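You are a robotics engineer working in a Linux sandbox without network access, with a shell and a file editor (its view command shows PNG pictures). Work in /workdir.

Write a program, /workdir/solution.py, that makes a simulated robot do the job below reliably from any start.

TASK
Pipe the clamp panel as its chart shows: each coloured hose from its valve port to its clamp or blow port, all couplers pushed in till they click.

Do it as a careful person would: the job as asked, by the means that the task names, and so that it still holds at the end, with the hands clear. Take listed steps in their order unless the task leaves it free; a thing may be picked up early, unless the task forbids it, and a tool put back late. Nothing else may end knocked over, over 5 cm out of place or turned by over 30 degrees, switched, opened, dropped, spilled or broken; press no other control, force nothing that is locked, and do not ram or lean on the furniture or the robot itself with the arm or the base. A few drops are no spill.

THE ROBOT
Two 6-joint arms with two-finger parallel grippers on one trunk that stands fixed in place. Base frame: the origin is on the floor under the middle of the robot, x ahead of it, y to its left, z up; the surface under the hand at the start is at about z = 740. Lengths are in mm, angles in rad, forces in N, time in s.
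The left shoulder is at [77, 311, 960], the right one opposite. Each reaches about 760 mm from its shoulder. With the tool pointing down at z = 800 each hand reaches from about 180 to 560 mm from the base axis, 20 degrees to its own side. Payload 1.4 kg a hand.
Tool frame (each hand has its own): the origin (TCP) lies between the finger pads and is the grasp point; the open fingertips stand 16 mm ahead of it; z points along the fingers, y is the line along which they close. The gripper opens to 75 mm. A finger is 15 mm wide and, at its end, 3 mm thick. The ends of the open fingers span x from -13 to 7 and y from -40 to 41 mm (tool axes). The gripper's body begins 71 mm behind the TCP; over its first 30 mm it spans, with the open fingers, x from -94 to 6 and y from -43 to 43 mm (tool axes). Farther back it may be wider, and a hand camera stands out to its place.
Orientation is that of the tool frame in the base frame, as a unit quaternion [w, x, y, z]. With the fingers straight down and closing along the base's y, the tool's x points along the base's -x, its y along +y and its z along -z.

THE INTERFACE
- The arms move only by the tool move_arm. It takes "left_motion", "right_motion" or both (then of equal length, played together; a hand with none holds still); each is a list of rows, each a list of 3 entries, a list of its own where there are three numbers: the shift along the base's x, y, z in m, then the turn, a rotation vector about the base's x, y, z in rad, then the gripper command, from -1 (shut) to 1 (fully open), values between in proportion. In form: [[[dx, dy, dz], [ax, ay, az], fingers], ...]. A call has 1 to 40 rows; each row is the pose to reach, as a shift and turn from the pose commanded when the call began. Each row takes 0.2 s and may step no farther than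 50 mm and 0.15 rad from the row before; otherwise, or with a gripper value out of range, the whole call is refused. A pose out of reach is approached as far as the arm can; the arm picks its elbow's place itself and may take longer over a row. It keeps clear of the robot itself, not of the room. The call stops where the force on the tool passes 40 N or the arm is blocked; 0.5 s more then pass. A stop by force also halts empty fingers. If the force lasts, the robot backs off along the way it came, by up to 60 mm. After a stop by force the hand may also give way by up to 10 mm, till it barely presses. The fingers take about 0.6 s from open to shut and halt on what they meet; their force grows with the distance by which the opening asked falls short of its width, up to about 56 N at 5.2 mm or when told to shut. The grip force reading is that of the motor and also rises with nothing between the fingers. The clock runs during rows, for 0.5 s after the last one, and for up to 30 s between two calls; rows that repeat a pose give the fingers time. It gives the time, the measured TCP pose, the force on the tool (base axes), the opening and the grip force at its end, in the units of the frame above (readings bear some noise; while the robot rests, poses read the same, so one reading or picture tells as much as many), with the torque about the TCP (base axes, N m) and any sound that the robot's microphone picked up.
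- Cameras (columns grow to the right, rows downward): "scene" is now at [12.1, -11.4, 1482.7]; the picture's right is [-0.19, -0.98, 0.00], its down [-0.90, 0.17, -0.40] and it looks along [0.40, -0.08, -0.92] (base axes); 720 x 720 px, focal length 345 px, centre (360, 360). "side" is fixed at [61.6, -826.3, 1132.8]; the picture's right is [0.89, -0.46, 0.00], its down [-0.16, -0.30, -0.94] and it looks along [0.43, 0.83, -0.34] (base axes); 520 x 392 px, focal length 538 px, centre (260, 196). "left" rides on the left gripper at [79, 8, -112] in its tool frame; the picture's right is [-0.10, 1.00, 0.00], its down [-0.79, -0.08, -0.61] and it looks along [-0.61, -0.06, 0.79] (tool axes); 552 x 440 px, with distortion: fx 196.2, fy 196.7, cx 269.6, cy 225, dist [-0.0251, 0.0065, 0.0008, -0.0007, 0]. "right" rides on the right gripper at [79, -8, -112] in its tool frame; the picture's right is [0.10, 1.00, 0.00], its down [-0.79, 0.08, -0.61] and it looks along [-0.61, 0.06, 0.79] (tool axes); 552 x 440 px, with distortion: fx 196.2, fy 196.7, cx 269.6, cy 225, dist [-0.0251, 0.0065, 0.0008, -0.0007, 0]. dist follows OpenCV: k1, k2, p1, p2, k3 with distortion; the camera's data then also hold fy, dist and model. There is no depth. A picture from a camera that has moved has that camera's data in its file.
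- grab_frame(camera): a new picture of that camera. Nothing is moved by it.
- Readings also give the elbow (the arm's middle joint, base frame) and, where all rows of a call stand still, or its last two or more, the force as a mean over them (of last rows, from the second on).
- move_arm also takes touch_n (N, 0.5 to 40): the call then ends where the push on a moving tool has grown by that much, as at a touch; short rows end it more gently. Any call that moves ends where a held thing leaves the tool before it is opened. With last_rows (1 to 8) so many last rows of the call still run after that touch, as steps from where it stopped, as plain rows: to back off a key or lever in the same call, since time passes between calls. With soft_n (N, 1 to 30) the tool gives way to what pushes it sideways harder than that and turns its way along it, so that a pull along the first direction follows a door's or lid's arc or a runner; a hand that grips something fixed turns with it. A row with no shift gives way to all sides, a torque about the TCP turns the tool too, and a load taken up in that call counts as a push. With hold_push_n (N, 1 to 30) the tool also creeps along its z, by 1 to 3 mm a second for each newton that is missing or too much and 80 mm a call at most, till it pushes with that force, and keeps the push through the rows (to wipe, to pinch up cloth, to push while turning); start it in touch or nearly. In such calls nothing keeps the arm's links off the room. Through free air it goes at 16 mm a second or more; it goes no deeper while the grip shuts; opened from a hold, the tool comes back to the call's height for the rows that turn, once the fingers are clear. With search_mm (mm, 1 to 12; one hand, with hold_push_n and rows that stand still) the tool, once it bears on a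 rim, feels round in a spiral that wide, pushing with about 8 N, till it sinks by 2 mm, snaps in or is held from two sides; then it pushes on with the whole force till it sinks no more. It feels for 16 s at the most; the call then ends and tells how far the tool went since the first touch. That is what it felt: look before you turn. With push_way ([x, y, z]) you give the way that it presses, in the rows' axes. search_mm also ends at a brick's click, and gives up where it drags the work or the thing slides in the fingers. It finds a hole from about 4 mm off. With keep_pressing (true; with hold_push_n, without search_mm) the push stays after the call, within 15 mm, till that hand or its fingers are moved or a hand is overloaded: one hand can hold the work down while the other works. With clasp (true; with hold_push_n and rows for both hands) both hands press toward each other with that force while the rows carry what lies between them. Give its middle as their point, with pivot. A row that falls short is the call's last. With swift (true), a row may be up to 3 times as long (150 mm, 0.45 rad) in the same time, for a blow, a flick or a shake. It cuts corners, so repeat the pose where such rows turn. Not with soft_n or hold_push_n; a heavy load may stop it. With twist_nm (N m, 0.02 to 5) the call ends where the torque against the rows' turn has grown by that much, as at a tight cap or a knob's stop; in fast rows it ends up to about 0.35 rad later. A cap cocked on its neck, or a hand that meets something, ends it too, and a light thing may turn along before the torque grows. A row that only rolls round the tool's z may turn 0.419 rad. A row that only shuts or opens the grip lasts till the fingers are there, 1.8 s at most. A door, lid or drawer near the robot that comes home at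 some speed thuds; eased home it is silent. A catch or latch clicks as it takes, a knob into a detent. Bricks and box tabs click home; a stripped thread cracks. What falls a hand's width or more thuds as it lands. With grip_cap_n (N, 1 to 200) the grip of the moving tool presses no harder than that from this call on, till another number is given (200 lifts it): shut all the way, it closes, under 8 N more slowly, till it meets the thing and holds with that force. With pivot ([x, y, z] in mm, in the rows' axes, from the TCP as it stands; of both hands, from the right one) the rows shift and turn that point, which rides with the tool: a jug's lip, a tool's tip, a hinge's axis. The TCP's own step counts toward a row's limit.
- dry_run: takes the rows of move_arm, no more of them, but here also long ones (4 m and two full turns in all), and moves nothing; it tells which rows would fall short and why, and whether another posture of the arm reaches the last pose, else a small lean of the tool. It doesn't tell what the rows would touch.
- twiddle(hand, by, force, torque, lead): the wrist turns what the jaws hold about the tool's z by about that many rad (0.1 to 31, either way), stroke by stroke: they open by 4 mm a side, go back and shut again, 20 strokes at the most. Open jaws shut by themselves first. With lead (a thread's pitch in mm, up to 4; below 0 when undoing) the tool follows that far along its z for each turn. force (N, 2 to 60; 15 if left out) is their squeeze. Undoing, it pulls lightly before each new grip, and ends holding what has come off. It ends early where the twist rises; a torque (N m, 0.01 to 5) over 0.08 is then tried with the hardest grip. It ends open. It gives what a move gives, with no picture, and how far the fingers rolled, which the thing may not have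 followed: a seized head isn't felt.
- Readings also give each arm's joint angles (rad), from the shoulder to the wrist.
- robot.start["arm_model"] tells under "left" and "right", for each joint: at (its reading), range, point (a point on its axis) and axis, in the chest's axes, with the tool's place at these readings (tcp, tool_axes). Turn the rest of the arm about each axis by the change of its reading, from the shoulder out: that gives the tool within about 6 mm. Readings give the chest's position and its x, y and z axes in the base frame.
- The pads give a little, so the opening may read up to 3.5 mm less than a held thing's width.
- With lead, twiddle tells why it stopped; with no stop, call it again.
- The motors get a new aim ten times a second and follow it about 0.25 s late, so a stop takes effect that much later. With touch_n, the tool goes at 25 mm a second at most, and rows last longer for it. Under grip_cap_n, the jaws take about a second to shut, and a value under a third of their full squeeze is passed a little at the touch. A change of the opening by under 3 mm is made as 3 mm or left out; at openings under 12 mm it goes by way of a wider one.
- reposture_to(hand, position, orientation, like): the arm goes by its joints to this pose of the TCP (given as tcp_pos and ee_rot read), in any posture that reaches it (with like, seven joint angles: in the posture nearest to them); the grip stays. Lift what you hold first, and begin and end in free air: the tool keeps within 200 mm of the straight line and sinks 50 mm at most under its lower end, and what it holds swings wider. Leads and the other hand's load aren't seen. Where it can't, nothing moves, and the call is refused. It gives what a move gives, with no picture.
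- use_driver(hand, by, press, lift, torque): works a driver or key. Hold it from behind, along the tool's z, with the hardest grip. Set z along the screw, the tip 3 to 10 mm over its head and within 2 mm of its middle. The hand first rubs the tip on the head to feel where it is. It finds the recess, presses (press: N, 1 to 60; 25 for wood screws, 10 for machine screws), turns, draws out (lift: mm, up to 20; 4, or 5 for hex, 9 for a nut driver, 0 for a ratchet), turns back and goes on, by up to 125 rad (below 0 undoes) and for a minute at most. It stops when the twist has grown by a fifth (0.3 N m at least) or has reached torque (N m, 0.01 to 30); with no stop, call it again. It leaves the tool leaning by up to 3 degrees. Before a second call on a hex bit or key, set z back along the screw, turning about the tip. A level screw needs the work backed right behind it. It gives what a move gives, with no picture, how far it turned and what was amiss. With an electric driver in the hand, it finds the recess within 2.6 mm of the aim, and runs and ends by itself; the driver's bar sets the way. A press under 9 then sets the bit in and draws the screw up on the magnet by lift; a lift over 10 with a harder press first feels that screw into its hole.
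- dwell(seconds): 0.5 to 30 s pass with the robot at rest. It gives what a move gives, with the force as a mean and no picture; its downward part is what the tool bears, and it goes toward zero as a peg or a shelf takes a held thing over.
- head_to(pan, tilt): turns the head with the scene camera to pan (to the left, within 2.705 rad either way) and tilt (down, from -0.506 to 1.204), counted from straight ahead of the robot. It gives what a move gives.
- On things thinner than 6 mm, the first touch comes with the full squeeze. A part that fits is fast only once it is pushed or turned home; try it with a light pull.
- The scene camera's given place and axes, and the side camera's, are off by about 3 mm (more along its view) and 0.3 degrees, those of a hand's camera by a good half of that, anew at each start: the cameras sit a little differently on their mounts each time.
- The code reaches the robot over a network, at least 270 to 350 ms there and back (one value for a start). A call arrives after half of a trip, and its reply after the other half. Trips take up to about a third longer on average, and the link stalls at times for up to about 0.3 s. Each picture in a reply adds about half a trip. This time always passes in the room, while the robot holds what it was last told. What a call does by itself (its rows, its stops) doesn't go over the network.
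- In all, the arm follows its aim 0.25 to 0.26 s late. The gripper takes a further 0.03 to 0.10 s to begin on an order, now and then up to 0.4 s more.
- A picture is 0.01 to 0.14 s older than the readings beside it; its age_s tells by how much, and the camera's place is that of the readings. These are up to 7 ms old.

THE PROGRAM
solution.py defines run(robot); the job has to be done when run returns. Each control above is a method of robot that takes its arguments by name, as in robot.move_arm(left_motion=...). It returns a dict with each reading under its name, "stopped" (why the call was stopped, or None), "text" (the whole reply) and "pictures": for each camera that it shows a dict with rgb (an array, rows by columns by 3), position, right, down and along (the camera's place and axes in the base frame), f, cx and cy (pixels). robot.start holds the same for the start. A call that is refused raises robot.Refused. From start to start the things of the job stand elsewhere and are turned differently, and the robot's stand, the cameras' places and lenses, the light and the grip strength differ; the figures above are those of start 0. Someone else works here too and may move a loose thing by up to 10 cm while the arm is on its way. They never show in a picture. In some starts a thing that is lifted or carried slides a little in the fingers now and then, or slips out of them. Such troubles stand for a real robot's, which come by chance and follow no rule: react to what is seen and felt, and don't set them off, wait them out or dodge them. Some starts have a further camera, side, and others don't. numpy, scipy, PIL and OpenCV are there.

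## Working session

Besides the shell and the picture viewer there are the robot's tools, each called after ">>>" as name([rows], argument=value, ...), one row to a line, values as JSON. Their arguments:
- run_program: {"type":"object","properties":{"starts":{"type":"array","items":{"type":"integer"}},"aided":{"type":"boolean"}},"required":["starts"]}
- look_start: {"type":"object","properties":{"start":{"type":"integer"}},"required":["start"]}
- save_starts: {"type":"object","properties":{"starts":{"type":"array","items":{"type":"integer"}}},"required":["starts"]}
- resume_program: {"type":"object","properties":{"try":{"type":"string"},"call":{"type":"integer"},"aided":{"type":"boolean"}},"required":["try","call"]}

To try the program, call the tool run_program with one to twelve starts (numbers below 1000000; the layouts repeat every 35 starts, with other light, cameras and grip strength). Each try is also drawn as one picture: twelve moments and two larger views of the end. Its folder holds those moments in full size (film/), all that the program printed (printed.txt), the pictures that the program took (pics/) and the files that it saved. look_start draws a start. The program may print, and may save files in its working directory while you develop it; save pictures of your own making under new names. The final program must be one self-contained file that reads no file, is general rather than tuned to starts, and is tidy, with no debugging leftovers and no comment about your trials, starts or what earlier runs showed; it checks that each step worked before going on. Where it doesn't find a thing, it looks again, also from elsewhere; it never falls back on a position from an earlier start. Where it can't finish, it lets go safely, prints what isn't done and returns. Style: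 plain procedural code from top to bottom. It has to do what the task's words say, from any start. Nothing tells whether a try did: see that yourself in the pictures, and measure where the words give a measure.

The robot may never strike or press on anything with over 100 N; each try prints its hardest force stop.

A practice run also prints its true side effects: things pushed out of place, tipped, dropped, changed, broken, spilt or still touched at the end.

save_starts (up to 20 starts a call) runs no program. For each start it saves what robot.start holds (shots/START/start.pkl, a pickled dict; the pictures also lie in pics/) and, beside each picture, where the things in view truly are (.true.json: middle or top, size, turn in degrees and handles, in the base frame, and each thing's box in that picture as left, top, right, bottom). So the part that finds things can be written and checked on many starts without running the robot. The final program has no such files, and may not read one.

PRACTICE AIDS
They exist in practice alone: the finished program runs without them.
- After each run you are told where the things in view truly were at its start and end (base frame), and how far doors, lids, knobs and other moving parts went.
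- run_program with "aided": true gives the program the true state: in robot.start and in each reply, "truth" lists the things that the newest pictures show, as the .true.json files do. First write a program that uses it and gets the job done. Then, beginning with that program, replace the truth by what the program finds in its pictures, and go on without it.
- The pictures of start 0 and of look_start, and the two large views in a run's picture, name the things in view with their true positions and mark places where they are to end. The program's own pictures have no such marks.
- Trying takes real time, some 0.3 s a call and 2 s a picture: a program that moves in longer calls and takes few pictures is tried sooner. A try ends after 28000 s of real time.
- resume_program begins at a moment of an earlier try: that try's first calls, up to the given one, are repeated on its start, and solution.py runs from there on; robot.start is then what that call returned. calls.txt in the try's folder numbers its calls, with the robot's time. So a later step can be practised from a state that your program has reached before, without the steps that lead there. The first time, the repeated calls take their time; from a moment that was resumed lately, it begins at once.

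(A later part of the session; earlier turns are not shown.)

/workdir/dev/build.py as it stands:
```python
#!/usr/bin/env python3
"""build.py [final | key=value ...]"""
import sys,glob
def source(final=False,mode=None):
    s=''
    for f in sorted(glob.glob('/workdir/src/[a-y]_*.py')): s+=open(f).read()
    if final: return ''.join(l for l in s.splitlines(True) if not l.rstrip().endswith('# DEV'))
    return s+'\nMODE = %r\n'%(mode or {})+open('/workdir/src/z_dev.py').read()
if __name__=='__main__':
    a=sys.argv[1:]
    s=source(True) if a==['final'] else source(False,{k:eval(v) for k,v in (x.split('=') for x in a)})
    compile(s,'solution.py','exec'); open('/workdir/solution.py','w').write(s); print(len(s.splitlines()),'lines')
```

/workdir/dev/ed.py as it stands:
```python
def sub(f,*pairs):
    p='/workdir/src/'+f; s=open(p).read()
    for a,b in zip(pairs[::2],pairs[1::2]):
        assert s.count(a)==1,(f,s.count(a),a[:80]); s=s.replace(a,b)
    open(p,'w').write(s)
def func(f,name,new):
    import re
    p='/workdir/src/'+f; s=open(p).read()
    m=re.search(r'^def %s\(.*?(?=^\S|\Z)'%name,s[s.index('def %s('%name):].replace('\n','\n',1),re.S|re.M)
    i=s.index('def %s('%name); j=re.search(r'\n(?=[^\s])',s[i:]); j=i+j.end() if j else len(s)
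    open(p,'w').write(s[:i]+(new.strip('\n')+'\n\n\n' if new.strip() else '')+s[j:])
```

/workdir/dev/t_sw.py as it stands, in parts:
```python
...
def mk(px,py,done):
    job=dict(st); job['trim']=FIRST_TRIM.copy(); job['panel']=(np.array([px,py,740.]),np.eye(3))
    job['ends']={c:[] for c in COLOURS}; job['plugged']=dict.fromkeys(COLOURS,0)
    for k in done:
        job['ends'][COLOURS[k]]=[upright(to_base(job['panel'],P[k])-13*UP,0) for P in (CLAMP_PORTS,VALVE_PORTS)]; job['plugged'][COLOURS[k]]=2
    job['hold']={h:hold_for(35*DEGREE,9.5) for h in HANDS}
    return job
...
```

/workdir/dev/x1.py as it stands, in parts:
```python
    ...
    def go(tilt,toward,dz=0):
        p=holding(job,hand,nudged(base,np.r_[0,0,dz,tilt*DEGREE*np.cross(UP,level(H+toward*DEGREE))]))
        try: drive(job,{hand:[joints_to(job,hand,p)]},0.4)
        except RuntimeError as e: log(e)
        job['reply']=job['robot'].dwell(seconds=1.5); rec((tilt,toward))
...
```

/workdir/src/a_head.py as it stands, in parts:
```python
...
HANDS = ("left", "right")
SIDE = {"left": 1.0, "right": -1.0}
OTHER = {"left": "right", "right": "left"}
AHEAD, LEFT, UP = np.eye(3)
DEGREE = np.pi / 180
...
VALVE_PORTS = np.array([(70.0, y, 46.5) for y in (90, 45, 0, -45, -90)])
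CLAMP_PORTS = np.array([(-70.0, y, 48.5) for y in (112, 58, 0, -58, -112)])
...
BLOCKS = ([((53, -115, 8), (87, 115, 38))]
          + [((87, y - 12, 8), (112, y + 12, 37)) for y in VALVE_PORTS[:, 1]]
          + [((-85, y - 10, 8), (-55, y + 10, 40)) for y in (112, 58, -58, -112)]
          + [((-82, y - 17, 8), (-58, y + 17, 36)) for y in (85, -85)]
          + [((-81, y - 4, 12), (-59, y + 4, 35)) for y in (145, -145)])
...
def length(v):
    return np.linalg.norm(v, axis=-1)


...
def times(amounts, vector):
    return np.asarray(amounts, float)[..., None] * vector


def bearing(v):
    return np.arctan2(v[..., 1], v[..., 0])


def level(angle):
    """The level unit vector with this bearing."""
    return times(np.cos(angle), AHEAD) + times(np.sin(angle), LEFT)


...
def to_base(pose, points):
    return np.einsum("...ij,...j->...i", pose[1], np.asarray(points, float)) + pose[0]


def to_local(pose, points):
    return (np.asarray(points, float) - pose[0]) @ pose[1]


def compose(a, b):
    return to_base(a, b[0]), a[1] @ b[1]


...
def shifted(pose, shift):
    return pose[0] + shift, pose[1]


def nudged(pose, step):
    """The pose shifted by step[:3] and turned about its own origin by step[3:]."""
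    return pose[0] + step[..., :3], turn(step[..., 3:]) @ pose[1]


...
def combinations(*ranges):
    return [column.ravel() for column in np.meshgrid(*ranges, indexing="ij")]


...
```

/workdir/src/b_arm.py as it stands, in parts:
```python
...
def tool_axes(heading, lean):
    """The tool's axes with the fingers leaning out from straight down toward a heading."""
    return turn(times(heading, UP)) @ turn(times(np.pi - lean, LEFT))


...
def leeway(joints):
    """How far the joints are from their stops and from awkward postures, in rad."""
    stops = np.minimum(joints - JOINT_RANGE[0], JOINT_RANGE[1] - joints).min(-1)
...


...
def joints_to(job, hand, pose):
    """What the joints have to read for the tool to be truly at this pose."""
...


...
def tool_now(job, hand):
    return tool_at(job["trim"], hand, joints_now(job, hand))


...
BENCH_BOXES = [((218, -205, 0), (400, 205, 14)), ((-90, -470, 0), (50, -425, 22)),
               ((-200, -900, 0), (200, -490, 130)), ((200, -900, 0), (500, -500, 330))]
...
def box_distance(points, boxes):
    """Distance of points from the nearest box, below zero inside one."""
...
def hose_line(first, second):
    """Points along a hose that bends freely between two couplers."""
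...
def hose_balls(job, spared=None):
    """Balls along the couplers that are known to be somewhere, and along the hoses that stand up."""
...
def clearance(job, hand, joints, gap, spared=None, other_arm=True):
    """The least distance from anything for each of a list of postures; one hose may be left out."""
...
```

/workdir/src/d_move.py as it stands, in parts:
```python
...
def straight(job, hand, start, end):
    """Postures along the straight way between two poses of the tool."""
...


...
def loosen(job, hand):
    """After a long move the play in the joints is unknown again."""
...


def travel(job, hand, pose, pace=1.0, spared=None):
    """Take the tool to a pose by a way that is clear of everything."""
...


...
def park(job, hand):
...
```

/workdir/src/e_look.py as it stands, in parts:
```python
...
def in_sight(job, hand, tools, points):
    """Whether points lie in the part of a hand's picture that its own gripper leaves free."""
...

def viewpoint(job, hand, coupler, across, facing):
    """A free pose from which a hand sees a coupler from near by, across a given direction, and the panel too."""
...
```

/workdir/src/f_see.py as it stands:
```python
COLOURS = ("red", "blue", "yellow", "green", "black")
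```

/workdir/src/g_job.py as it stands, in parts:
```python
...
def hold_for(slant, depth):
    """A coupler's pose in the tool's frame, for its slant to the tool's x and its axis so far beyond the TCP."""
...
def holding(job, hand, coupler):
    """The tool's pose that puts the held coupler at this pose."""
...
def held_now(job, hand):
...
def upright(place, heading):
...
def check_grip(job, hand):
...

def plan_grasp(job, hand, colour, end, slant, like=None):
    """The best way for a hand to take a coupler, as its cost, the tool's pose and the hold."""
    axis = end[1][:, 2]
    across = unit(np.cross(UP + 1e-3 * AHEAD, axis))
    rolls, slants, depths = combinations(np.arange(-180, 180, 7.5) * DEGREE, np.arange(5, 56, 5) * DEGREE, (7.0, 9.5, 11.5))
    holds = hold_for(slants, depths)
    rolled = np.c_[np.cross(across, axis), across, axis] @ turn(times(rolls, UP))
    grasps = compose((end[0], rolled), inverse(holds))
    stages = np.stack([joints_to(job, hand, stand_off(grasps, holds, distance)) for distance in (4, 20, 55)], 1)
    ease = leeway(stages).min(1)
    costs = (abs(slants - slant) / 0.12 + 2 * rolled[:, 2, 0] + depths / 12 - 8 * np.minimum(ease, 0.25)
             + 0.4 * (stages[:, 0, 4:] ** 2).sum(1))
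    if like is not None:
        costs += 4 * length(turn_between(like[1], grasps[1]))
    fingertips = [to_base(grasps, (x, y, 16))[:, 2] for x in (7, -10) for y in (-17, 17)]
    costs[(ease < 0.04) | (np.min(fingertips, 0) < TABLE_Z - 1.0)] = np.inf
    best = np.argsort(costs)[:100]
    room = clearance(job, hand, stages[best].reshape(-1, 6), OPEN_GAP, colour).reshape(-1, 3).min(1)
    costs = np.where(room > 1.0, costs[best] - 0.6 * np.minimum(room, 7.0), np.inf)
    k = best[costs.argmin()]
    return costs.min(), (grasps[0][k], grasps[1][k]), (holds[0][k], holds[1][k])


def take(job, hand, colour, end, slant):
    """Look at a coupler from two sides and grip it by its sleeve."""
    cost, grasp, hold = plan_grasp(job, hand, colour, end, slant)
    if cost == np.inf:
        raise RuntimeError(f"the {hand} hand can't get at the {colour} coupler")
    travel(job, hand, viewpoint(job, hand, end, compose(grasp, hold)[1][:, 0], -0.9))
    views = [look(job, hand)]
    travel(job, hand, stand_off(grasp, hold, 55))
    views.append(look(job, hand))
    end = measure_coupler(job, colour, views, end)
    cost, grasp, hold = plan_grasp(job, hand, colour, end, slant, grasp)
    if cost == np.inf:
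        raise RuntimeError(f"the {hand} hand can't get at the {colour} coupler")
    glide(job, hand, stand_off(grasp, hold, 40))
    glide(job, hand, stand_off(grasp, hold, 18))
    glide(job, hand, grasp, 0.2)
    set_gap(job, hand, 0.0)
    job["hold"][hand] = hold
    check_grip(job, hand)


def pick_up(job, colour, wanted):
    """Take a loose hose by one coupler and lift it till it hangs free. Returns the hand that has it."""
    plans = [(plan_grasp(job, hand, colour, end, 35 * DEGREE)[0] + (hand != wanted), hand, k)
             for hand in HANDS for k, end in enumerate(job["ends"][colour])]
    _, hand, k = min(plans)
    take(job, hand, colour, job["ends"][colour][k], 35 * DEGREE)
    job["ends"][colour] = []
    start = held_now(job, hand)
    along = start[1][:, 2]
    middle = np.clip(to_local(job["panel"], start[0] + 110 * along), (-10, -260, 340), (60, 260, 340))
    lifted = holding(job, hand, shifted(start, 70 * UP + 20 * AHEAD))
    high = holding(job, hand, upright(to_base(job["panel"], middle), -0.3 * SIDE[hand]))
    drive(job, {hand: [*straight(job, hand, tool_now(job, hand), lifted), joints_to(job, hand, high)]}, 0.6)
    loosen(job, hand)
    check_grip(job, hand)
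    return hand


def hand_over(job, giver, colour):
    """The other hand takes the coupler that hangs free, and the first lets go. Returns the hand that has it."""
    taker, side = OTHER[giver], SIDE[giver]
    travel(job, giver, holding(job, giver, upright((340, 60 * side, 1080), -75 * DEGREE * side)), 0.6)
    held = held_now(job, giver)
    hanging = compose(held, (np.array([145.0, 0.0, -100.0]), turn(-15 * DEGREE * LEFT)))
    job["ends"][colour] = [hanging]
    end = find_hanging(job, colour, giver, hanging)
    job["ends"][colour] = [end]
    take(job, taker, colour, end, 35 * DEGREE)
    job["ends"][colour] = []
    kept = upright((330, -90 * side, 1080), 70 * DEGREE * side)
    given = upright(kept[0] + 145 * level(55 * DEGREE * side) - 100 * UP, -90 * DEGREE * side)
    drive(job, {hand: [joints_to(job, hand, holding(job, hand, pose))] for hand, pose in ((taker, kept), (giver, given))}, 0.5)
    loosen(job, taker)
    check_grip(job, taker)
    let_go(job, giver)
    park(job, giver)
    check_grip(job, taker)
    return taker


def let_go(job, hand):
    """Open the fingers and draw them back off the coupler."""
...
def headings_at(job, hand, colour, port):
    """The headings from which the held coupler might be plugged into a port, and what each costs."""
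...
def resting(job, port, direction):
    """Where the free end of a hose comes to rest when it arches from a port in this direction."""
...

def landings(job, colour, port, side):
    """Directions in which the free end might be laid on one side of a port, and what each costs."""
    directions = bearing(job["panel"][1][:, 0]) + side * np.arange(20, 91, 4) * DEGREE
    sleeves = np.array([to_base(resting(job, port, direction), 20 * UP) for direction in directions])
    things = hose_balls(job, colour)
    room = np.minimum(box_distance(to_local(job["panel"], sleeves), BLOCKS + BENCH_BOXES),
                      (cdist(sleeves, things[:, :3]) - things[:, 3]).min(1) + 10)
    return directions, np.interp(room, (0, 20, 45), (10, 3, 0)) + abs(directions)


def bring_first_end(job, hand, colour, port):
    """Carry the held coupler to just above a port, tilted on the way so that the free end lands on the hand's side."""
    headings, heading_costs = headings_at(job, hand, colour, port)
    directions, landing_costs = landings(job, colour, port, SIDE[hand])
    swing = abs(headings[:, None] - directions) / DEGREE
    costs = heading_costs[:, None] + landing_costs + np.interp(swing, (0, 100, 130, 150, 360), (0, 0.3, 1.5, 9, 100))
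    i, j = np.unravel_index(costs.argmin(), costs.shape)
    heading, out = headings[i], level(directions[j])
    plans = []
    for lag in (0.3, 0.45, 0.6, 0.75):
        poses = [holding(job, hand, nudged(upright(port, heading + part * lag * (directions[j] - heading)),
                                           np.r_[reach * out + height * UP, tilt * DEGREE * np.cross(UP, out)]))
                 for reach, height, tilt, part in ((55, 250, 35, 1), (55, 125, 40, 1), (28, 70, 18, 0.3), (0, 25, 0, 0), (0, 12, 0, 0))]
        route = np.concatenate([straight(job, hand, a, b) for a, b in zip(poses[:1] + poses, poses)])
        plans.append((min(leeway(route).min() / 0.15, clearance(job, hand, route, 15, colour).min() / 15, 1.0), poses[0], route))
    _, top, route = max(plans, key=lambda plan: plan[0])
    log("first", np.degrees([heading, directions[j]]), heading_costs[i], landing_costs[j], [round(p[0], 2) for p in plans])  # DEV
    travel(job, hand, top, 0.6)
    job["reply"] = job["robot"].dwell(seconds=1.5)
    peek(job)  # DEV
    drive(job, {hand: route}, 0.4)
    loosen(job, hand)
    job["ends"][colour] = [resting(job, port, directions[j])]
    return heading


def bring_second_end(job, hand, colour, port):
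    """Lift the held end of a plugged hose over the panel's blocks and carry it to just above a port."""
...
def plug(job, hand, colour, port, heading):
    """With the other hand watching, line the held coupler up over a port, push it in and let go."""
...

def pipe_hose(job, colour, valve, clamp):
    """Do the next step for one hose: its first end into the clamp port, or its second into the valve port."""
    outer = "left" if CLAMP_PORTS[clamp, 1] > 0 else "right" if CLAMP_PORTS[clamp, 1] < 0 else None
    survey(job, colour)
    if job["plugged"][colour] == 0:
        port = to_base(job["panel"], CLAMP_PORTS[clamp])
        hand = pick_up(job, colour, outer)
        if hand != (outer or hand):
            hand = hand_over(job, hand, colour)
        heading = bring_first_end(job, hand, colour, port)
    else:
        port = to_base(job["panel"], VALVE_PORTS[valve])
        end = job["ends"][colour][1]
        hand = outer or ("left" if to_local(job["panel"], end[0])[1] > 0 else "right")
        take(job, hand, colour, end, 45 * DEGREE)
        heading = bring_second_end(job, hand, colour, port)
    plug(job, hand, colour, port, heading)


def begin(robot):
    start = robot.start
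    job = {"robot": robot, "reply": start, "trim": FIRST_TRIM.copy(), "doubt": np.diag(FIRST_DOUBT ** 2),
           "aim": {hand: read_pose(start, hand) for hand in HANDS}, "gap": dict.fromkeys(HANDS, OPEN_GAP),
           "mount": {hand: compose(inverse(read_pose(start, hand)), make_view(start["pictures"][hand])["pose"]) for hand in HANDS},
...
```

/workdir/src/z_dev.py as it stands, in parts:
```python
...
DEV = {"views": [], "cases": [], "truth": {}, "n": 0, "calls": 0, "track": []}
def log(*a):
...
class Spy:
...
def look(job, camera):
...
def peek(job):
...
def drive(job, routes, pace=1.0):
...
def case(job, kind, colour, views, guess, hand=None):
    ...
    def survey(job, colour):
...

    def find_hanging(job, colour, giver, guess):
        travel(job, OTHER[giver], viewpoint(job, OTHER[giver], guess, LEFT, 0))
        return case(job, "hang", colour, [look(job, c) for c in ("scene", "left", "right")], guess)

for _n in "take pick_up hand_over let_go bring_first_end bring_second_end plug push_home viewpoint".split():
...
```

View /workdir/view/a.png

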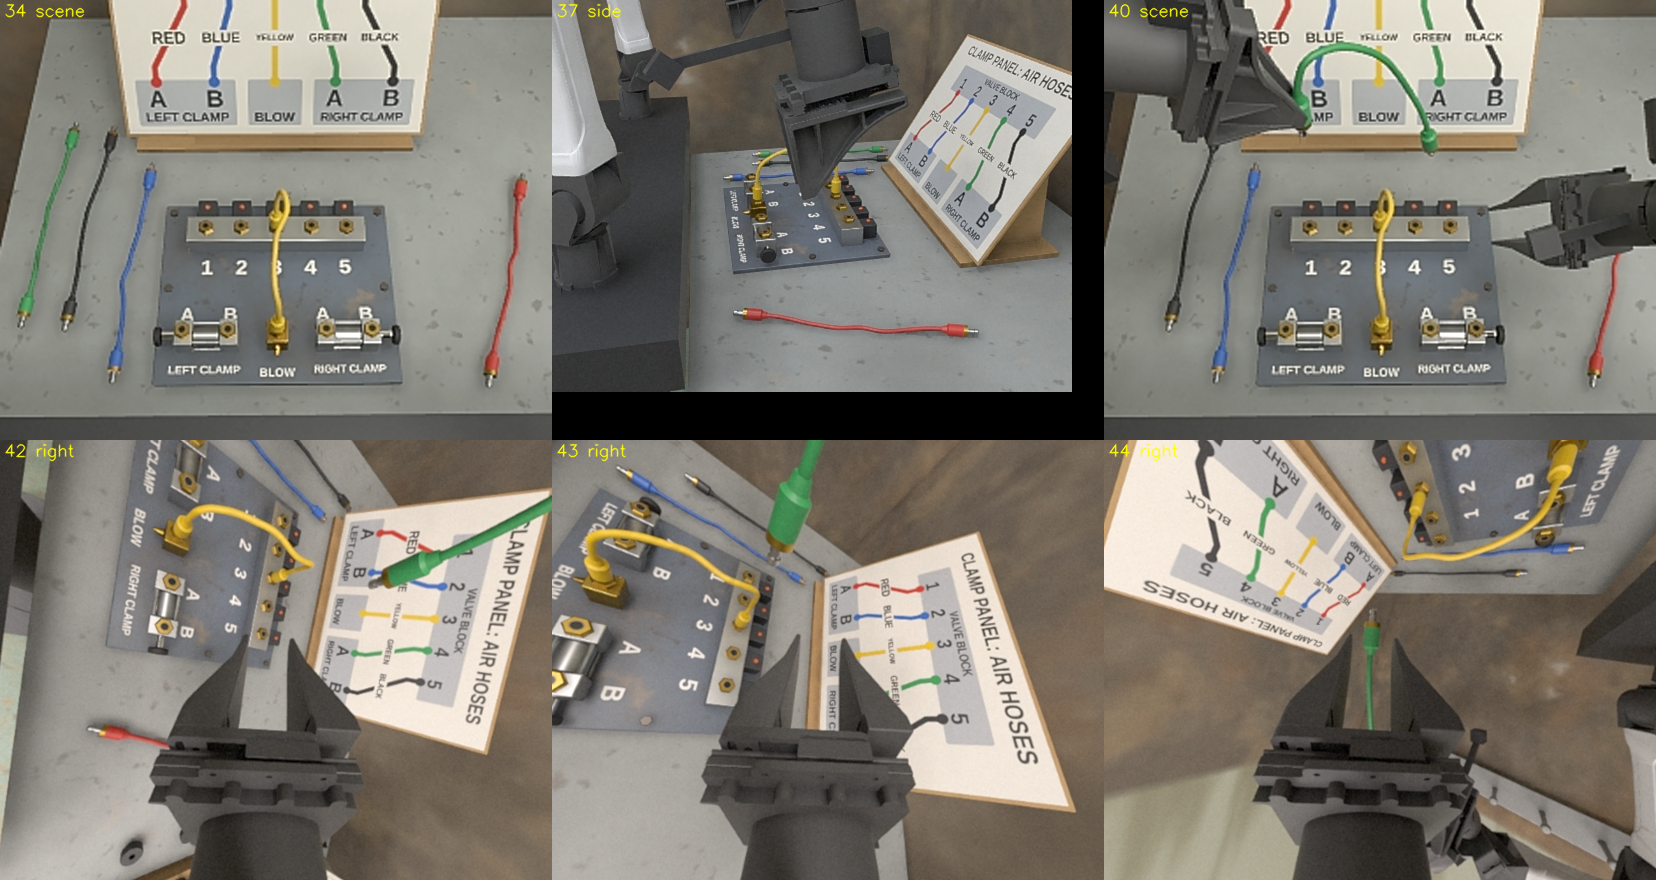

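```bash
cd /workdir/dev; cat > t_ho.py <<'E'
from t_sw import *
job=mk(350,0,()); 
for slant in (30,35):
  job['hold']={h:hold_for(slant*DEGREE,9.5) for h in HANDS}
  res=[]
  for x in (300,330,360,390):
   for y in (0,30,60,90):
    for z in (1050,1080):
     for hg in (-10,-20,-30,-40,-50):
      w=[]
      for dl in (-25,0,25):
        b=(hg+dl)*DEGREE; P=np.array([x,y,z]); Q=P+130*level(b)-112*UP; ht=b+55*DEGREE
        J=lambda h,p,a: joints_to(job,h,holding(job,h,upright(p,a)))
        g=[J('left',P,hg*DEGREE),J('left',P-112*UP,hg*DEGREE),J('left',P-60*UP-45*level(hg*DEGREE),hg*DEGREE)]
        t=[J('right',Q,ht),J('right',Q+112*UP,ht),J('right',Q-55*level(ht),ht)]
        w.append(leeway(np.array(g+t)).min())
      res.append((round(min(w),2),x,y,z,hg))
  print(slant,sorted(res)[::-1][:8])
  for px,py in ((350,-60),(350,90),(300,-10),(300,40)):
    order=(2,3,4,1,0)
    for n,k in enumerate(order):
        j2=mk(px,py,order[:n]); j2['hold']=job['hold']; hand='right' if k>=2 else 'left'
        o=[]
        for P in (VALVE_PORTS,CLAMP_PORTS):
            h,c=headings_at(j2,hand,COLOURS[k],to_base(j2['panel'],P[k])); ok=np.degrees(h[c<2.5]); o.append((ok.min().round(),ok.max().round()) if len(ok) else c.min())
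        print(px,py,COLOURS[k],np.array(o[0]),np.array(o[1]))
E
python3 t_ho.py | sed 's/np.float64//g'
```

```text
30 [((0.62), 390, 0, 1080, -30), ((0.6), 360, 0, 1080, -30), ((0.57), 360, 30, 1080, -30), ((0.57), 360, 0, 1080, -20), ((0.57), 330, 30, 1080, -20), ((0.56), 390, 0, 1050, -30), ((0.55), 390, 0, 1050, -20), ((0.55), 360, 30, 1080, -20)]
350 -60 yellow [-30. 114.] [ 86. 118.]
350 -60 green [ 38. 106.] [ 86. 106.]
350 -60 black [42. 98.] [82. 90.]
350 -60 blue [-122.   -6.] [-130.  -82.]
350 -60 red [-118.  -10.] [-122.  -86.]
350 90 yellow [-26. 122.] [ 74. 130.]
350 90 green [  6. 122.] [ 78. 130.]
350 90 black [ 10. 118.] [ 82. 126.]
350 90 blue [-102.  -38.] [-98. -82.]
350 90 red [-94. -42.] [-82. -78.]
300 -10 yellow [ 54. 122.] [102. 130.]
300 -10 green [ 54. 114.] [ 98. 122.]
300 -10 black [ 58. 106.] [ 98. 106.]
300 -10 blue [-118.  -54.] [-126. -102.]
300 -10 red [-110.  -58.] [-110.  -98.]
300 40 yellow [-30. 130.] [102. 130.]
300 40 green [ 50. 122.] [102. 130.]
300 40 black [ 54. 114.] [ 98. 118.]
300 40 blue [-110.  -58.] [-114.  -98.]
300 40 red [-102.  -62.] [-94. -94.]
35 [((0.63), 330, 0, 1080, -30), ((0.63), 300, 30, 1080, -20), ((0.62), 390, 0, 1050, -30), ((0.61), 390, 0, 1050, -40), ((0.61), 360, 0, 1080, -30), ((0.61), 330, 30, 1080, -30), ((0.6), 330, 0, 1080, -20), ((0.59), 360, 0, 1050, -30)]
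350 -60 yellow [-50. 118.] [ 82. 122.]
350 -60 green [ 30. 110.] [ 82. 110.]
350 -60 black [ 34. 102.] [78. 98.]
350 -60 blue [-122.   -6.] [-130.  -78.]
350 -60 red [-122.  -10.] [-126.  -82.]
350 90 yellow [-26. 122.] [ 74. 130.]
350 90 green [  6. 122.] [ 78. 130.]
350 90 black [ 10. 122.] [ 82. 130.]
350 90 blue [-106.  -34.] [-102.  -82.]
350 90 red [-98. -34.] [-90. -74.]
300 -10 yellow [-34. 126.] [102. 130.]
300 -10 green [ 54. 118.] [ 98. 126.]
300 -10 black [ 54. 110.] [ 98. 110.]
300 -10 blue [-122.  -50.] [-130. -102.]
300 -10 red [-114.  -54.] [-118.  -98.]
300 40 yellow [ 46. 130.] [ 98. 130.]
300 40 green [ 46. 126.] [102. 130.]
300 40 black [ 50. 118.] [ 98. 126.]
300 40 blue [-114.  -54.] [-118.  -98.]
300 40 red [-106.  -54.] [-102.  -94.]
```

```bash
cd /workdir/src; PYTHONPATH=../dev python3 - <<'E'
from ed import *
f='g_job.py'
sub(f,'''def plan_grasp(job, hand, colour, end, slant, like=None):
    """The best way for a hand to take a coupler, as its cost, the tool's pose and the hold."""''',
'''def plan_grasp(job, hand, colour, end, slant, way, like=None):
    """The best grasp of a coupler from about this way, as its cost, the tool's pose and the hold."""''',
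'+ 2 * rolled[:, 2, 0] +','- 2 * rolled[:, :, 0] @ way +',
'def take(job, hand, colour, end, slant):','def take(job, hand, colour, end, slant, way=-UP):',
'plan_grasp(job, hand, colour, end, slant)\n','plan_grasp(job, hand, colour, end, slant, way)\n',
'plan_grasp(job, hand, colour, end, slant, grasp)','plan_grasp(job, hand, colour, end, slant, way, grasp)',
'def pick_up(job, colour, wanted):','def pick_up(job, colour):',
'plan_grasp(job, hand, colour, end, 35 * DEGREE)[0] + (hand != wanted)','plan_grasp(job, hand, colour, end, 35 * DEGREE, -UP)[0]')
func(f,'hand_over','''
def hold_up(job, hand, colour):
    """Hold a hose up between the arms and find its free end. Returns the way it arches, counted from the hand's heading."""
    travel(job, hand, holding(job, hand, upright((350, 30 * SIDE[hand], 1080), -30 * DEGREE * SIDE[hand])), 0.6)
    check_grip(job, hand)
    job["ends"][colour] = [find_hanging(job, colour, hand)]
    return bearing(to_local(held_now(job, hand), job["ends"][colour][0][0]))


def hand_over(job, giver, colour):
    """The other hand takes the hanging coupler so that the hose will arch to its outer side, and the first lets go."""
    taker, end = OTHER[giver], job["ends"][colour][0]
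    span = end[0] - held_now(job, giver)[0]
    take(job, taker, colour, end, 30 * DEGREE, 20 * level(bearing(span) + 55 * DEGREE * SIDE[giver]))
    job["ends"][colour] = []
    drive(job, {hand: straight(job, hand, tool_now(job, hand), shifted(tool_now(job, hand), rise * UP))
                for hand, rise in ((taker, -span[2]), (giver, span[2]))}, 0.5)
    loosen(job, taker)
    check_grip(job, taker)
    let_go(job, giver)
    park(job, giver)
    return taker
''')
func(f,'landings','''
def plan_first_end(job, hand, colour, port, arch):
    """For a held hose that arches this way: the cost, the heading to plug it from, and where to lay its free end."""
    headings, heading_costs = headings_at(job, hand, colour, port)
    directions = np.arange(-180, 180, 4) * DEGREE
    things, landing_costs = hose_balls(job, colour), []
    for direction in directions:
        end = resting(job, port, direction)
        line = np.r_[hose_line(upright(port, 0.0), end), to_base(end, times((20, 0), UP))]
        room = min(box_distance(to_local(job["panel"], line[-2:]), BLOCKS + BENCH_BOXES).min(), line[-1, 0] - 150)
        landing_costs.append(np.interp(room, (0, 20, 50), (10, 3, 0))
                             + np.interp((cdist(line, things[:, :3]) - things[:, 3]).min(), (0, 20, 35), (6, 1, 0)))
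    swing = abs(bearing(level(directions - headings[:, None] - arch))) / DEGREE
    beside = abs(bearing(level(directions - headings[:, None]))) / DEGREE
    costs = heading_costs[:, None] + landing_costs + (swing / 15) ** 2 + np.interp(beside, (125, 140, 180), (0, 2, 20))
    i, j = np.unravel_index(costs.argmin(), costs.shape)
    log("first", np.degrees([arch, headings[i], directions[j]]), costs[i, j], heading_costs[i], landing_costs[j])  # DEV
    return costs[i, j], headings[i], directions[j]
''')
func(f,'bring_first_end','''
def bring_first_end(job, hand, colour, port, arch):
    """Carry the held coupler to just above a port, tilted on the way so that the free end lands first, in a clear place."""
    _, heading, direction = plan_first_end(job, hand, colour, port, arch)
    job["ends"][colour] = []
    out, plans = level(direction), []
    for tilt, lag in zip(*combinations(np.array([30, 20, 10]) * DEGREE, (0.0, 0.15, 0.3))):
        poses = [holding(job, hand, nudged(upright(port, heading * (1 - behind * lag)),
                                           np.r_[reach * out + height * UP, part * tilt * np.cross(UP, out)]))
                 for reach, height, part, behind in ((55, 230, 1, 1), (55, 105, 1, 0.3), (28, 55, 0.4, 0), (0, 22, 0, 0), (0, 12, 0, 0))]
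        route = np.concatenate([straight(job, hand, a, b) for a, b in zip(poses[:1] + poses, poses)])
        plans.append((min(leeway(route).min() / 0.08, clearance(job, hand, route, 15).min() / 15, 1.0), poses[0], route))
    _, top, route = max(plans, key=lambda plan: plan[0])
    log("route", np.array([p[0] for p in plans]))  # DEV
    travel(job, hand, top, 0.6)
    job["reply"] = job["robot"].dwell(seconds=1.5)
    peek(job)  # DEV
    drive(job, {hand: route}, 0.4)
    loosen(job, hand)
    job["ends"][colour] = [resting(job, port, direction)]
    return heading
''')
func(f,'pipe_hose','''
def pipe_hose(job, colour, valve, clamp):
    """Do the next step for one hose: its first end into the valve port, or its second into the clamp port."""
    outer = "left" if CLAMP_PORTS[clamp, 1] > 0 else "right" if CLAMP_PORTS[clamp, 1] < 0 else None
    survey(job, colour)
    if job["plugged"][colour] == 0:
        port = to_base(job["panel"], VALVE_PORTS[valve])
        hand = pick_up(job, colour)
        arch = hold_up(job, hand, colour)
        for count in range(5):
            if outer is None or hand == outer and (count > 2 or arch * SIDE[hand] < -85 * DEGREE):
                break
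            hand = hand_over(job, hand, colour)
            arch = hold_up(job, hand, colour)
        heading = bring_first_end(job, hand, colour, port, arch)
    else:
        port = to_base(job["panel"], CLAMP_PORTS[clamp])
        end = job["ends"][colour][1]
        hand = outer or ("left" if to_local(job["panel"], end[0])[1] > 0 else "right")
        take(job, hand, colour, end, 45 * DEGREE)
        heading = bring_second_end(job, hand, colour, port)
    plug(job, hand, colour, port, heading)
''')
sub('z_dev.py','''    def find_hanging(job, colour, giver, guess):
        travel(job, OTHER[giver], viewpoint(job, OTHER[giver], guess, LEFT, 0))
        return case(job, "hang", colour, [look(job, c) for c in ("scene", "left", "right")], guess)
''','''    def find_hanging(job, colour, giver):
        other = OTHER[giver]
        travel(job, other, (np.array([330.0, 200 * SIDE[other], 1000]), tool_axes(-75 * DEGREE * SIDE[other], 50 * DEGREE)))
        job["reply"] = job["robot"].dwell(seconds=1.0)
        held = held_now(job, giver)
        end = case(job, "hang", colour, [look(job, c) for c in ("scene", "left", "right")], shifted(held, -400 * UP), giver)
        log("arch", to_local(held, end[0]), np.degrees(bearing(to_local(held, end[0]))).round())
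        return end
''')
sub(f,'''    job["ends"][colour] = []
    out, plans''','''    park(job, OTHER[hand])
    job["ends"][colour] = []
    out, plans''')
E
cd ../dev; python3 build.py truth=1 peek=1
```

```text
1226 lines
```

>>> run_program(starts=[12], aided=true)

```text
start 12: the program ran to its end; ended at 283 s after 137 calls; force stops 0; side effects: air hose green a is still touched; air hose green is still touched; picture: runs/019_start12/film.png
truly, at the start (base frame, mm): red air hose middle [371.0, -314.0, 745.0]; red coupler middle [505.0, -354.0, 748.0], turned -108.0 degrees; red coupler middle [239.0, -267.0, 748.0], turned -108.0 degrees; blue air hose middle [387.0, 180.0, 745.0]; blue coupler middle [527.0, 166.0, 748.0], turned -94.0 degrees; blue coupler middle [247.0, 186.0, 748.0], turned -94.0 degrees; yellow air hose middle [378.0, -236.0, 745.0]; yellow coupler middle [515.0, -267.0, 748.0], turned -104.0 degrees; yellow coupler middle [244.0, -197.0, 748.0], turned -104.0 degrees; green air hose middle [459.0, 300.0, 745.0]; green coupler middle [598.0, 285.0, 748.0], turned -95.0 degrees; green coupler middle [319.0, 307.0, 748.0], turned -95.0 degrees; black air hose middle [453.0, 245.0, 745.0]; black coupler middle [593.0, 228.0, 748.0], turned -95.0 degrees; black coupler middle [314.0, 252.0, 748.0], turned -95.0 degrees; black knurled nut middle [290.0, -455.0, 748.0], turned -90.0 degrees
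truly, at the end (base frame, mm): red air hose middle [371.0, -314.0, 745.0]; red coupler middle [505.0, -354.0, 748.0], turned -108.0 degrees; red coupler middle [239.0, -267.0, 748.0], turned -108.0 degrees; blue air hose middle [387.0, 181.0, 745.0]; blue coupler middle [527.0, 166.0, 748.0], turned -95.0 degrees; blue coupler middle [247.0, 186.0, 748.0], turned -94.0 degrees; yellow air hose middle [346.0, -12.0, 863.0]; yellow coupler middle [280.0, -10.0, 794.0], turned -57.0 degrees; yellow coupler middle [420.0, -10.0, 794.0], turned 6.0 degrees; green air hose middle [311.0, -9.0, 1180.0]; green coupler middle [346.0, -35.0, 1097.0], turned -103.0 degrees; green coupler middle [265.0, 17.0, 1113.0], turned -126.0 degrees; black air hose middle [453.0, 245.0, 745.0]; black coupler middle [593.0, 228.0, 748.0], turned -95.0 degrees; black coupler middle [314.0, 252.0, 748.0], turned -95.0 degrees
                       ~^^^^^^^^^^^^^^
  File "solution.py", line 886, in hand_over
    take(job, taker, colour, end, 30 * DEGREE, 20 * level(bearing(span) + 55 * DEGREE * SIDE[giver]))
    ~~~~^^^^^^^^^^^^^^^^^^^^^^^^^^^^^^^^^^^^^^^^^^^^^^^^^^^^^^^^^^^^^^^^^^^^^^^^^^^^^^^^^^^^^^^^^^^^^
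  File "solution.py", line 1166, in g
    t = time.process_time(); r = f(job, *a, **k)
                                 ~^^^^^^^^^^^^^^
  File "solution.py", line 839, in take
    raise RuntimeError(f"the {hand} hand can't get at the {colour} coupler")
RuntimeError: the left hand can't get at the green coupler

plugged {'red': 0, 'blue': 0, 'yellow': 2, 'green': 0, 'black': 0} clock 280.8
```

```bash
cd /workdir/dev; ./lg 019 150 | grep -v "case free"
```

```text
  50.6 c27 survey yellow [(([ 184.4, -262. ,    8. ]), ([-1. ,  0.3,  0. ])), (([-125.4, -182. ,    8. ]), ([ 1. , -0.3,  0. ]))]
  50.6 c28 peek 15
  50.6 c28 pick_up yellow
  50.6 c28 take right yellow
  85.8 c43    look 20 right False None [0. 0. 0.] [0. 0. 0.]
  85.8 c43    case hang yellow true-guess [120.1 -44.2 289.2] [-10.8   5.8]
  85.8 c43 arch [ 123.5  -42.8 -110.8] -19.0
  85.8 c43 bring_first_end right yellow
  85.8 c43 first [-19.1  94.   76. ] 0.005442170295557375 0.0 0.0
  91.7 c44 route [-3.9 -3.9 -3.9 -3.9 -3.9  1.  -3.9  1.   1. ]
  97.9 c48 peek 21 22
 104.7 c49 plug right yellow
 109.0 c52    case held yellow true-guess [-1.   0.1  1.7] [ 0.9 -1.5]
 117.7 c58    case held yellow true-guess [-0.8 -1.1 -0.6] [0.  1.9]
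 124.3 c61 push_home right
 126.2 c62    push 1 reached 2.6 [-0.4  0.1] true (([ 0. ,  0. , -2.5]), 0) F [-1.0, -0.2, 3.9]
 128.4 c63    push 8 reached 7.7 [-0.8 -0.9] true (([ 0. ,  0. , -7.5]), 0) F [-0.8, -2.0, 10.2]
 128.4 c64    ! snap None
 130.5 c64    push 14 reached 12.9 [-2.  -2.3] true (([  0. ,   0. , -12.5]), 0) F [-3.0, -1.5, 15.9]
 136.9 c66 let_go right
 145.8 c72 survey yellow [(([70. ,  0. , 33.5]), ([0., 0., 1.])), (([127.4, 179.4,   8.7]), ([-0.2, -0.5,  0.9]))]
 145.8 c73 peek 30
 145.8 c73 take left yellow
 164.6 c81 bring_second_end left yellow
 164.6 c81 second -86.0 [0.]
 173.4 c84 plug left yellow
 177.0 c87    case held yellow true-guess [ 1.6 -0.3 -2.1] [-0.5  0.7]
 180.1 c90    case held yellow true-guess [ 0.5 -0.1  0.2] [-0.4  0.7]
 183.2 c91 push_home left
 184.9 c92    push 1 reached 3.0 [-0.8  0.5] true (([ 0. ,  1. , -3.5]), 2) F [-1.2, 1.6, 1.8]
 187.1 c93    push 8 reached 7.3 [-0.6  1.7] true (([-1. ,  0. , -8.5]), 2) F [0.5, -0.1, 7.5]
 189.2 c94    push 14 reached 11.5 [-1.4  4.3] true (([  0. ,   0. , -12.5]), 2) F [-0.1, 0.4, 14.8]
 189.2 c95    ! snap None
 191.1 c95    push 18 reached 14.2 [-2.6  6.6] true (([  0. ,   0. , -14.5]), 2) F [0.3, -0.6, 15.3]
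 196.9 c97 let_go left
 205.6 c103 survey green [(([267.9, 293.3,   8. ]), ([-1. ,  0.1,  0. ])), (([-50.9, 318.7,   8. ]), ([ 1. , -0.1,  0. ]))]
 205.6 c104 peek 40
 205.6 c104 pick_up green
 205.6 c104 take left green
 240.3 c118    look 44 left False None [0. 0. 0.] [0. 0. 0.]
 240.3 c119    case hang green true-guess [125.9  25.6 290. ] [-12.   -2.9]
 240.3 c119 arch [ 129.6   23.1 -110. ] 10.0
 240.3 c119 hand_over left green
 240.3 c119 take right green
 253.3 c123    look 47 right False None [0. 0. 0.] [0. 0. 0.]
 264.4 c128 let_go left
 280.8 c137    look 50 right False None [0. 0. 0.] [0. 0. 0.]
 280.8 c137    case hang green true-guess [ -1.3  -2.6 398.3] [-1.1  0. ]
 280.8 c137 arch [ 0.2  0.9 -1.7] 77.0
 280.8 c137 hand_over right green
 280.8 c137 take left green
 280.8 c137 Traceback (most recent call last):
RuntimeError: the left hand can't get at the green coupler
```

```bash
cd /workdir/dev; python3 rl.py 019 43,45,47,48,49,50 3 1.0
```

```text
(no output)
```

View /workdir/view/a.png

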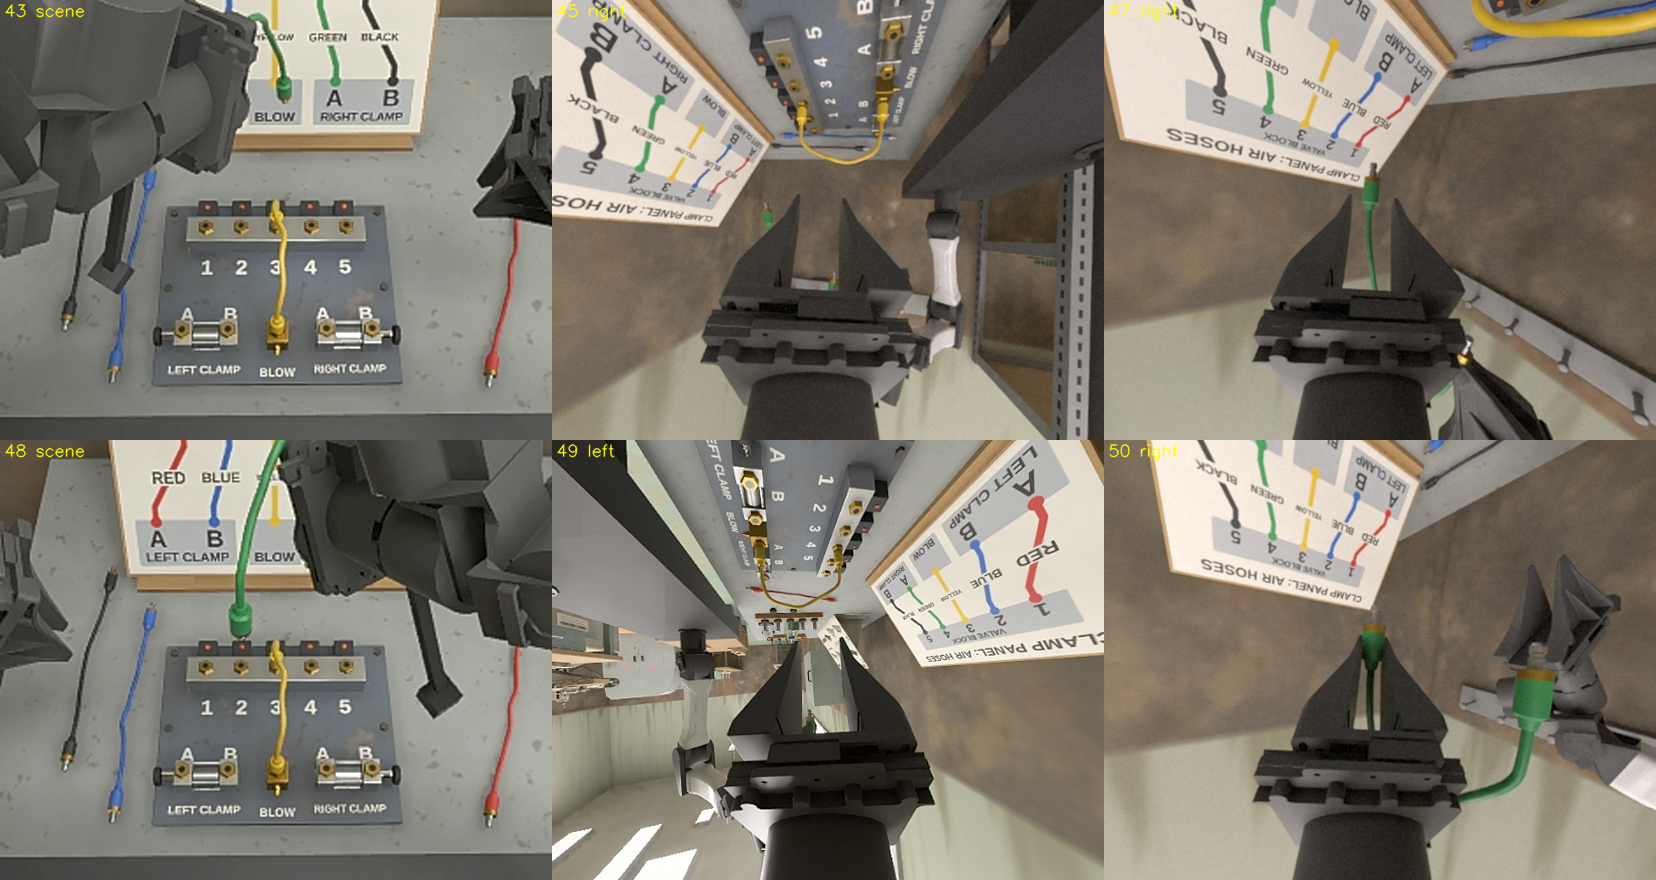

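```bash
cd /workdir/src; PYTHONPATH=../dev python3 - <<'E'
from ed import *
f='g_job.py'
func(f,'hand_over','''
def hand_over(job, giver, colour):
    """The other hand takes the hanging coupler so that the hose will arch to its outer side, and the first lets go."""
    taker, side, end = OTHER[giver], SIDE[giver], job["ends"][colour][0]
    take(job, taker, colour, end, 30 * DEGREE, 20 * level(bearing(end[0] - held_now(job, giver)[0]) + 55 * DEGREE * side))
    job["ends"][colour] = []
    # The hose is led out from between the taker's fingers before the hands change heights.
    stations = {taker: [(420, -50, 970, 30), (420, -50, 1080, 30), (420, -50, 1080, 10)],
                giver: [(410, 80, 1080, -70), (410, 80, 970, -70), (350, 60, 970, -55)]}
    for pair in zip(*stations.values()):
        drive(job, {hand: straight(job, hand, tool_now(job, hand), holding(job, hand, upright((x, y * side, z), heading * DEGREE * side)))
                    for hand, (x, y, z, heading) in zip(stations, pair)}, 0.5)
    loosen(job, taker)
    check_grip(job, taker)
    let_go(job, giver)
    return taker
''')
sub('z_dev.py','(np.array([330.0, 200 * SIDE[other], 1000]), tool_axes(-75 * DEGREE','(np.array([370.0, 215 * SIDE[other], 1100]), tool_axes(-85 * DEGREE',
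'shifted(held, -400 * UP), giver)','shifted(held, -150 * UP), giver)')
E
cd ../dev; python3 build.py truth=1 peek=1
```

```text
1228 lines
```

>>> run_program(starts=[12], aided=true)

```text
start 12: the program ran to its end; ended at 83 s after 39 calls; force stops 0; side effects: air hose yellow b is still touched; picture: runs/020_start12/film.png
truly, at the start (base frame, mm): red air hose middle [371.0, -314.0, 745.0]; red coupler middle [505.0, -354.0, 748.0], turned -108.0 degrees; red coupler middle [239.0, -267.0, 748.0], turned -108.0 degrees; blue air hose middle [387.0, 180.0, 745.0]; blue coupler middle [527.0, 166.0, 748.0], turned -94.0 degrees; blue coupler middle [247.0, 186.0, 748.0], turned -94.0 degrees; yellow air hose middle [378.0, -236.0, 745.0]; yellow coupler middle [515.0, -267.0, 748.0], turned -104.0 degrees; yellow coupler middle [244.0, -197.0, 748.0], turned -104.0 degrees; green air hose middle [459.0, 300.0, 745.0]; green coupler middle [598.0, 285.0, 748.0], turned -95.0 degrees; green coupler middle [319.0, 307.0, 748.0], turned -95.0 degrees; black air hose middle [453.0, 245.0, 745.0]; black coupler middle [593.0, 228.0, 748.0], turned -95.0 degrees; black coupler middle [314.0, 252.0, 748.0], turned -95.0 degrees; black knurled nut middle [290.0, -455.0, 748.0], turned -90.0 degrees
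truly, at the end (base frame, mm): red air hose middle [371.0, -314.0, 745.0]; red coupler middle [505.0, -354.0, 748.0], turned -108.0 degrees; red coupler middle [239.0, -267.0, 748.0], turned -108.0 degrees; blue air hose middle [387.0, 180.0, 745.0]; blue coupler middle [527.0, 166.0, 748.0], turned -94.0 degrees; blue coupler middle [247.0, 186.0, 748.0], turned -94.0 degrees; yellow air hose middle [413.0, -25.0, 1102.0]; yellow coupler middle [470.0, -14.0, 985.0], turned -99.0 degrees; yellow coupler middle [345.0, -36.0, 1100.0], turned -60.0 degrees; green air hose middle [459.0, 300.0, 745.0]; green coupler middle [598.0, 285.0, 748.0], turned -95.0 degrees; green coupler middle [319.0, 307.0, 748.0], turned -95.0 degrees; black air hose middle [453.0, 245.0, 745.0]; black coupler middle [593.0, 228.0, 748.0], turned -95.0 degrees; black coupler middle [314.0, 252.0, 748.0], turned -95.0 degrees
0, in drive
    _drive(job, routes, pace)
    ~~~~~~^^^^^^^^^^^^^^^^^^^
  File "solution.py", line 567, in drive
    send(job, {hand: np.stack([np.interp(parts * marks[hand][-1], marks[hand], angles) for angles in track.T], -1)
    ~~~~^^^^^^^^^^^^^^^^^^^^^^^^^^^^^^^^^^^^^^^^^^^^^^^^^^^^^^^^^^^^^^^^^^^^^^^^^^^^^^^^^^^^^^^^^^^^^^^^^^^^^^^^^^
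               for hand, track in tracks.items()})
               ^^^^^^^^^^^^^^^^^^^^^^^^^^^^^^^^^^^
  File "solution.py", line 548, in send
    raise RuntimeError(job["reply"]["stopped"] or "a pose was out of reach")
RuntimeError: a pose was out of reach

plugged {'red': 0, 'blue': 0, 'yellow': 0, 'green': 0, 'black': 0} clock 83.0
```

```bash
cd /workdir/dev; ./lg 020 250 | grep -v "case free\|case hang\|False None\|push 1 \|push 8\|snap\|let_go\|push_home" | tail -n +22
```

```text
(no output)
```

```bash
cd /workdir/dev; cat > t_x.py <<'E'
from t_sw import *
job=mk(350,0,()); job['hold']={h:hold_for(32*DEGREE,9.5) for h in HANDS}
for h,L in (('right',[(420, -50, 970, 30), (420, -50, 1080, 30), (420, -50, 1080, 10)]),('left',[(410, 80, 1080, -70), (410, 80, 970, -70), (350, 60, 970, -55)])):
    print([leeway(joints_to(job,h,holding(job,h,upright(p[:3],p[3]*DEGREE)))).round(2) for p in L])
pts=np.array([(350,-30,z)+130*level((30+a)*DEGREE) for a in range(-40,141,20) for z in (960,1030)])
res=[]
for x in (330,370,410,450):
 for y in (200,230,260):
  for z in (1020,1060,1100):
   for hd in (-50,-60,-70,-80,-90):
    for ln in (30,40,50,60):
      p=(np.array([x,y,z],float),tool_axes(hd*DEGREE,ln*DEGREE)); lw=leeway(joints_to(job,'left',p))
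      if lw>0.15 and in_sight(job,'left',(p[0][None],p[1][None]),pts).all():
        res.append((length(pts-compose(p,job['mount']['left'])[0]).max().round(),lw.round(2),x,y,z,hd,ln))
print(*sorted(res)[:12],sep='\n')
E
python3 t_x.py | sed 's/np.float64//g'
```

```text
[(0.71), (1.01), (0.85)]
[(0.61), (0.61), (0.54)]
```

```bash
cd /workdir/dev; sed -i 's/for x in (330,370,410,450)/for x in (290,330,370,410,450)/; s/for y in (200,230,260)/for y in (170,200,230,260)/; s/for hd in (-50,-60,-70,-80,-90)/for hd in (-30,-40,-50,-60,-70,-80,-90)/; s/for ln in (30,40,50,60)/for ln in (40,50,60,70,80,90)/; s/for z in (1020,1060,1100)/for z in (980,1020,1060,1100,1140)/' t_x.py; python3 t_x.py | sed 's/np.float64//g'
```

```text
[(0.71), (1.01), (0.85)]
[(0.61), (0.61), (0.54)]
((390.0), (0.26), 410, 170, 1100, -80, 60)
((394.0), (0.3), 330, 170, 1060, -60, 80)
((400.0), (0.28), 370, 170, 1100, -80, 60)
((414.0), (0.28), 330, 170, 1100, -80, 60)
((416.0), (0.26), 290, 170, 1060, -60, 80)
((418.0), (0.2), 290, 170, 1060, -50, 80)
((419.0), (0.16), 330, 200, 1060, -60, 80)
((420.0), (0.19), 370, 200, 1100, -70, 70)
((420.0), (0.43), 330, 170, 1100, -70, 60)
((432.0), (0.26), 290, 170, 1100, -80, 60)
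((436.0), (0.17), 330, 200, 1100, -70, 70)
((438.0), (0.31), 330, 200, 1100, -60, 70)
```

```bash
cd /workdir/dev; sed -i 's/(np.array(\[370.0, 215 \* SIDE\[other\], 1100\]), tool_axes(-85 \* DEGREE \* SIDE\[other\], 50 \* DEGREE))/(np.array([330.0, 170 * SIDE[other], 1100]), tool_axes(-70 * DEGREE * SIDE[other], 60 * DEGREE))/' ../src/z_dev.py; python3 build.py truth=1 peek=1
cat > lq <<'E'
#!/bin/bash
/workdir/dev/lg $1 2000 | grep -v "case free\|case hang\|False None\|push 1 \|push 8\|snap\|let_go\|push_home\| route\|bring_" | cut -c1-170 | tail -${2:-200}
E
chmod +x lq
```

```text
1228 lines
```

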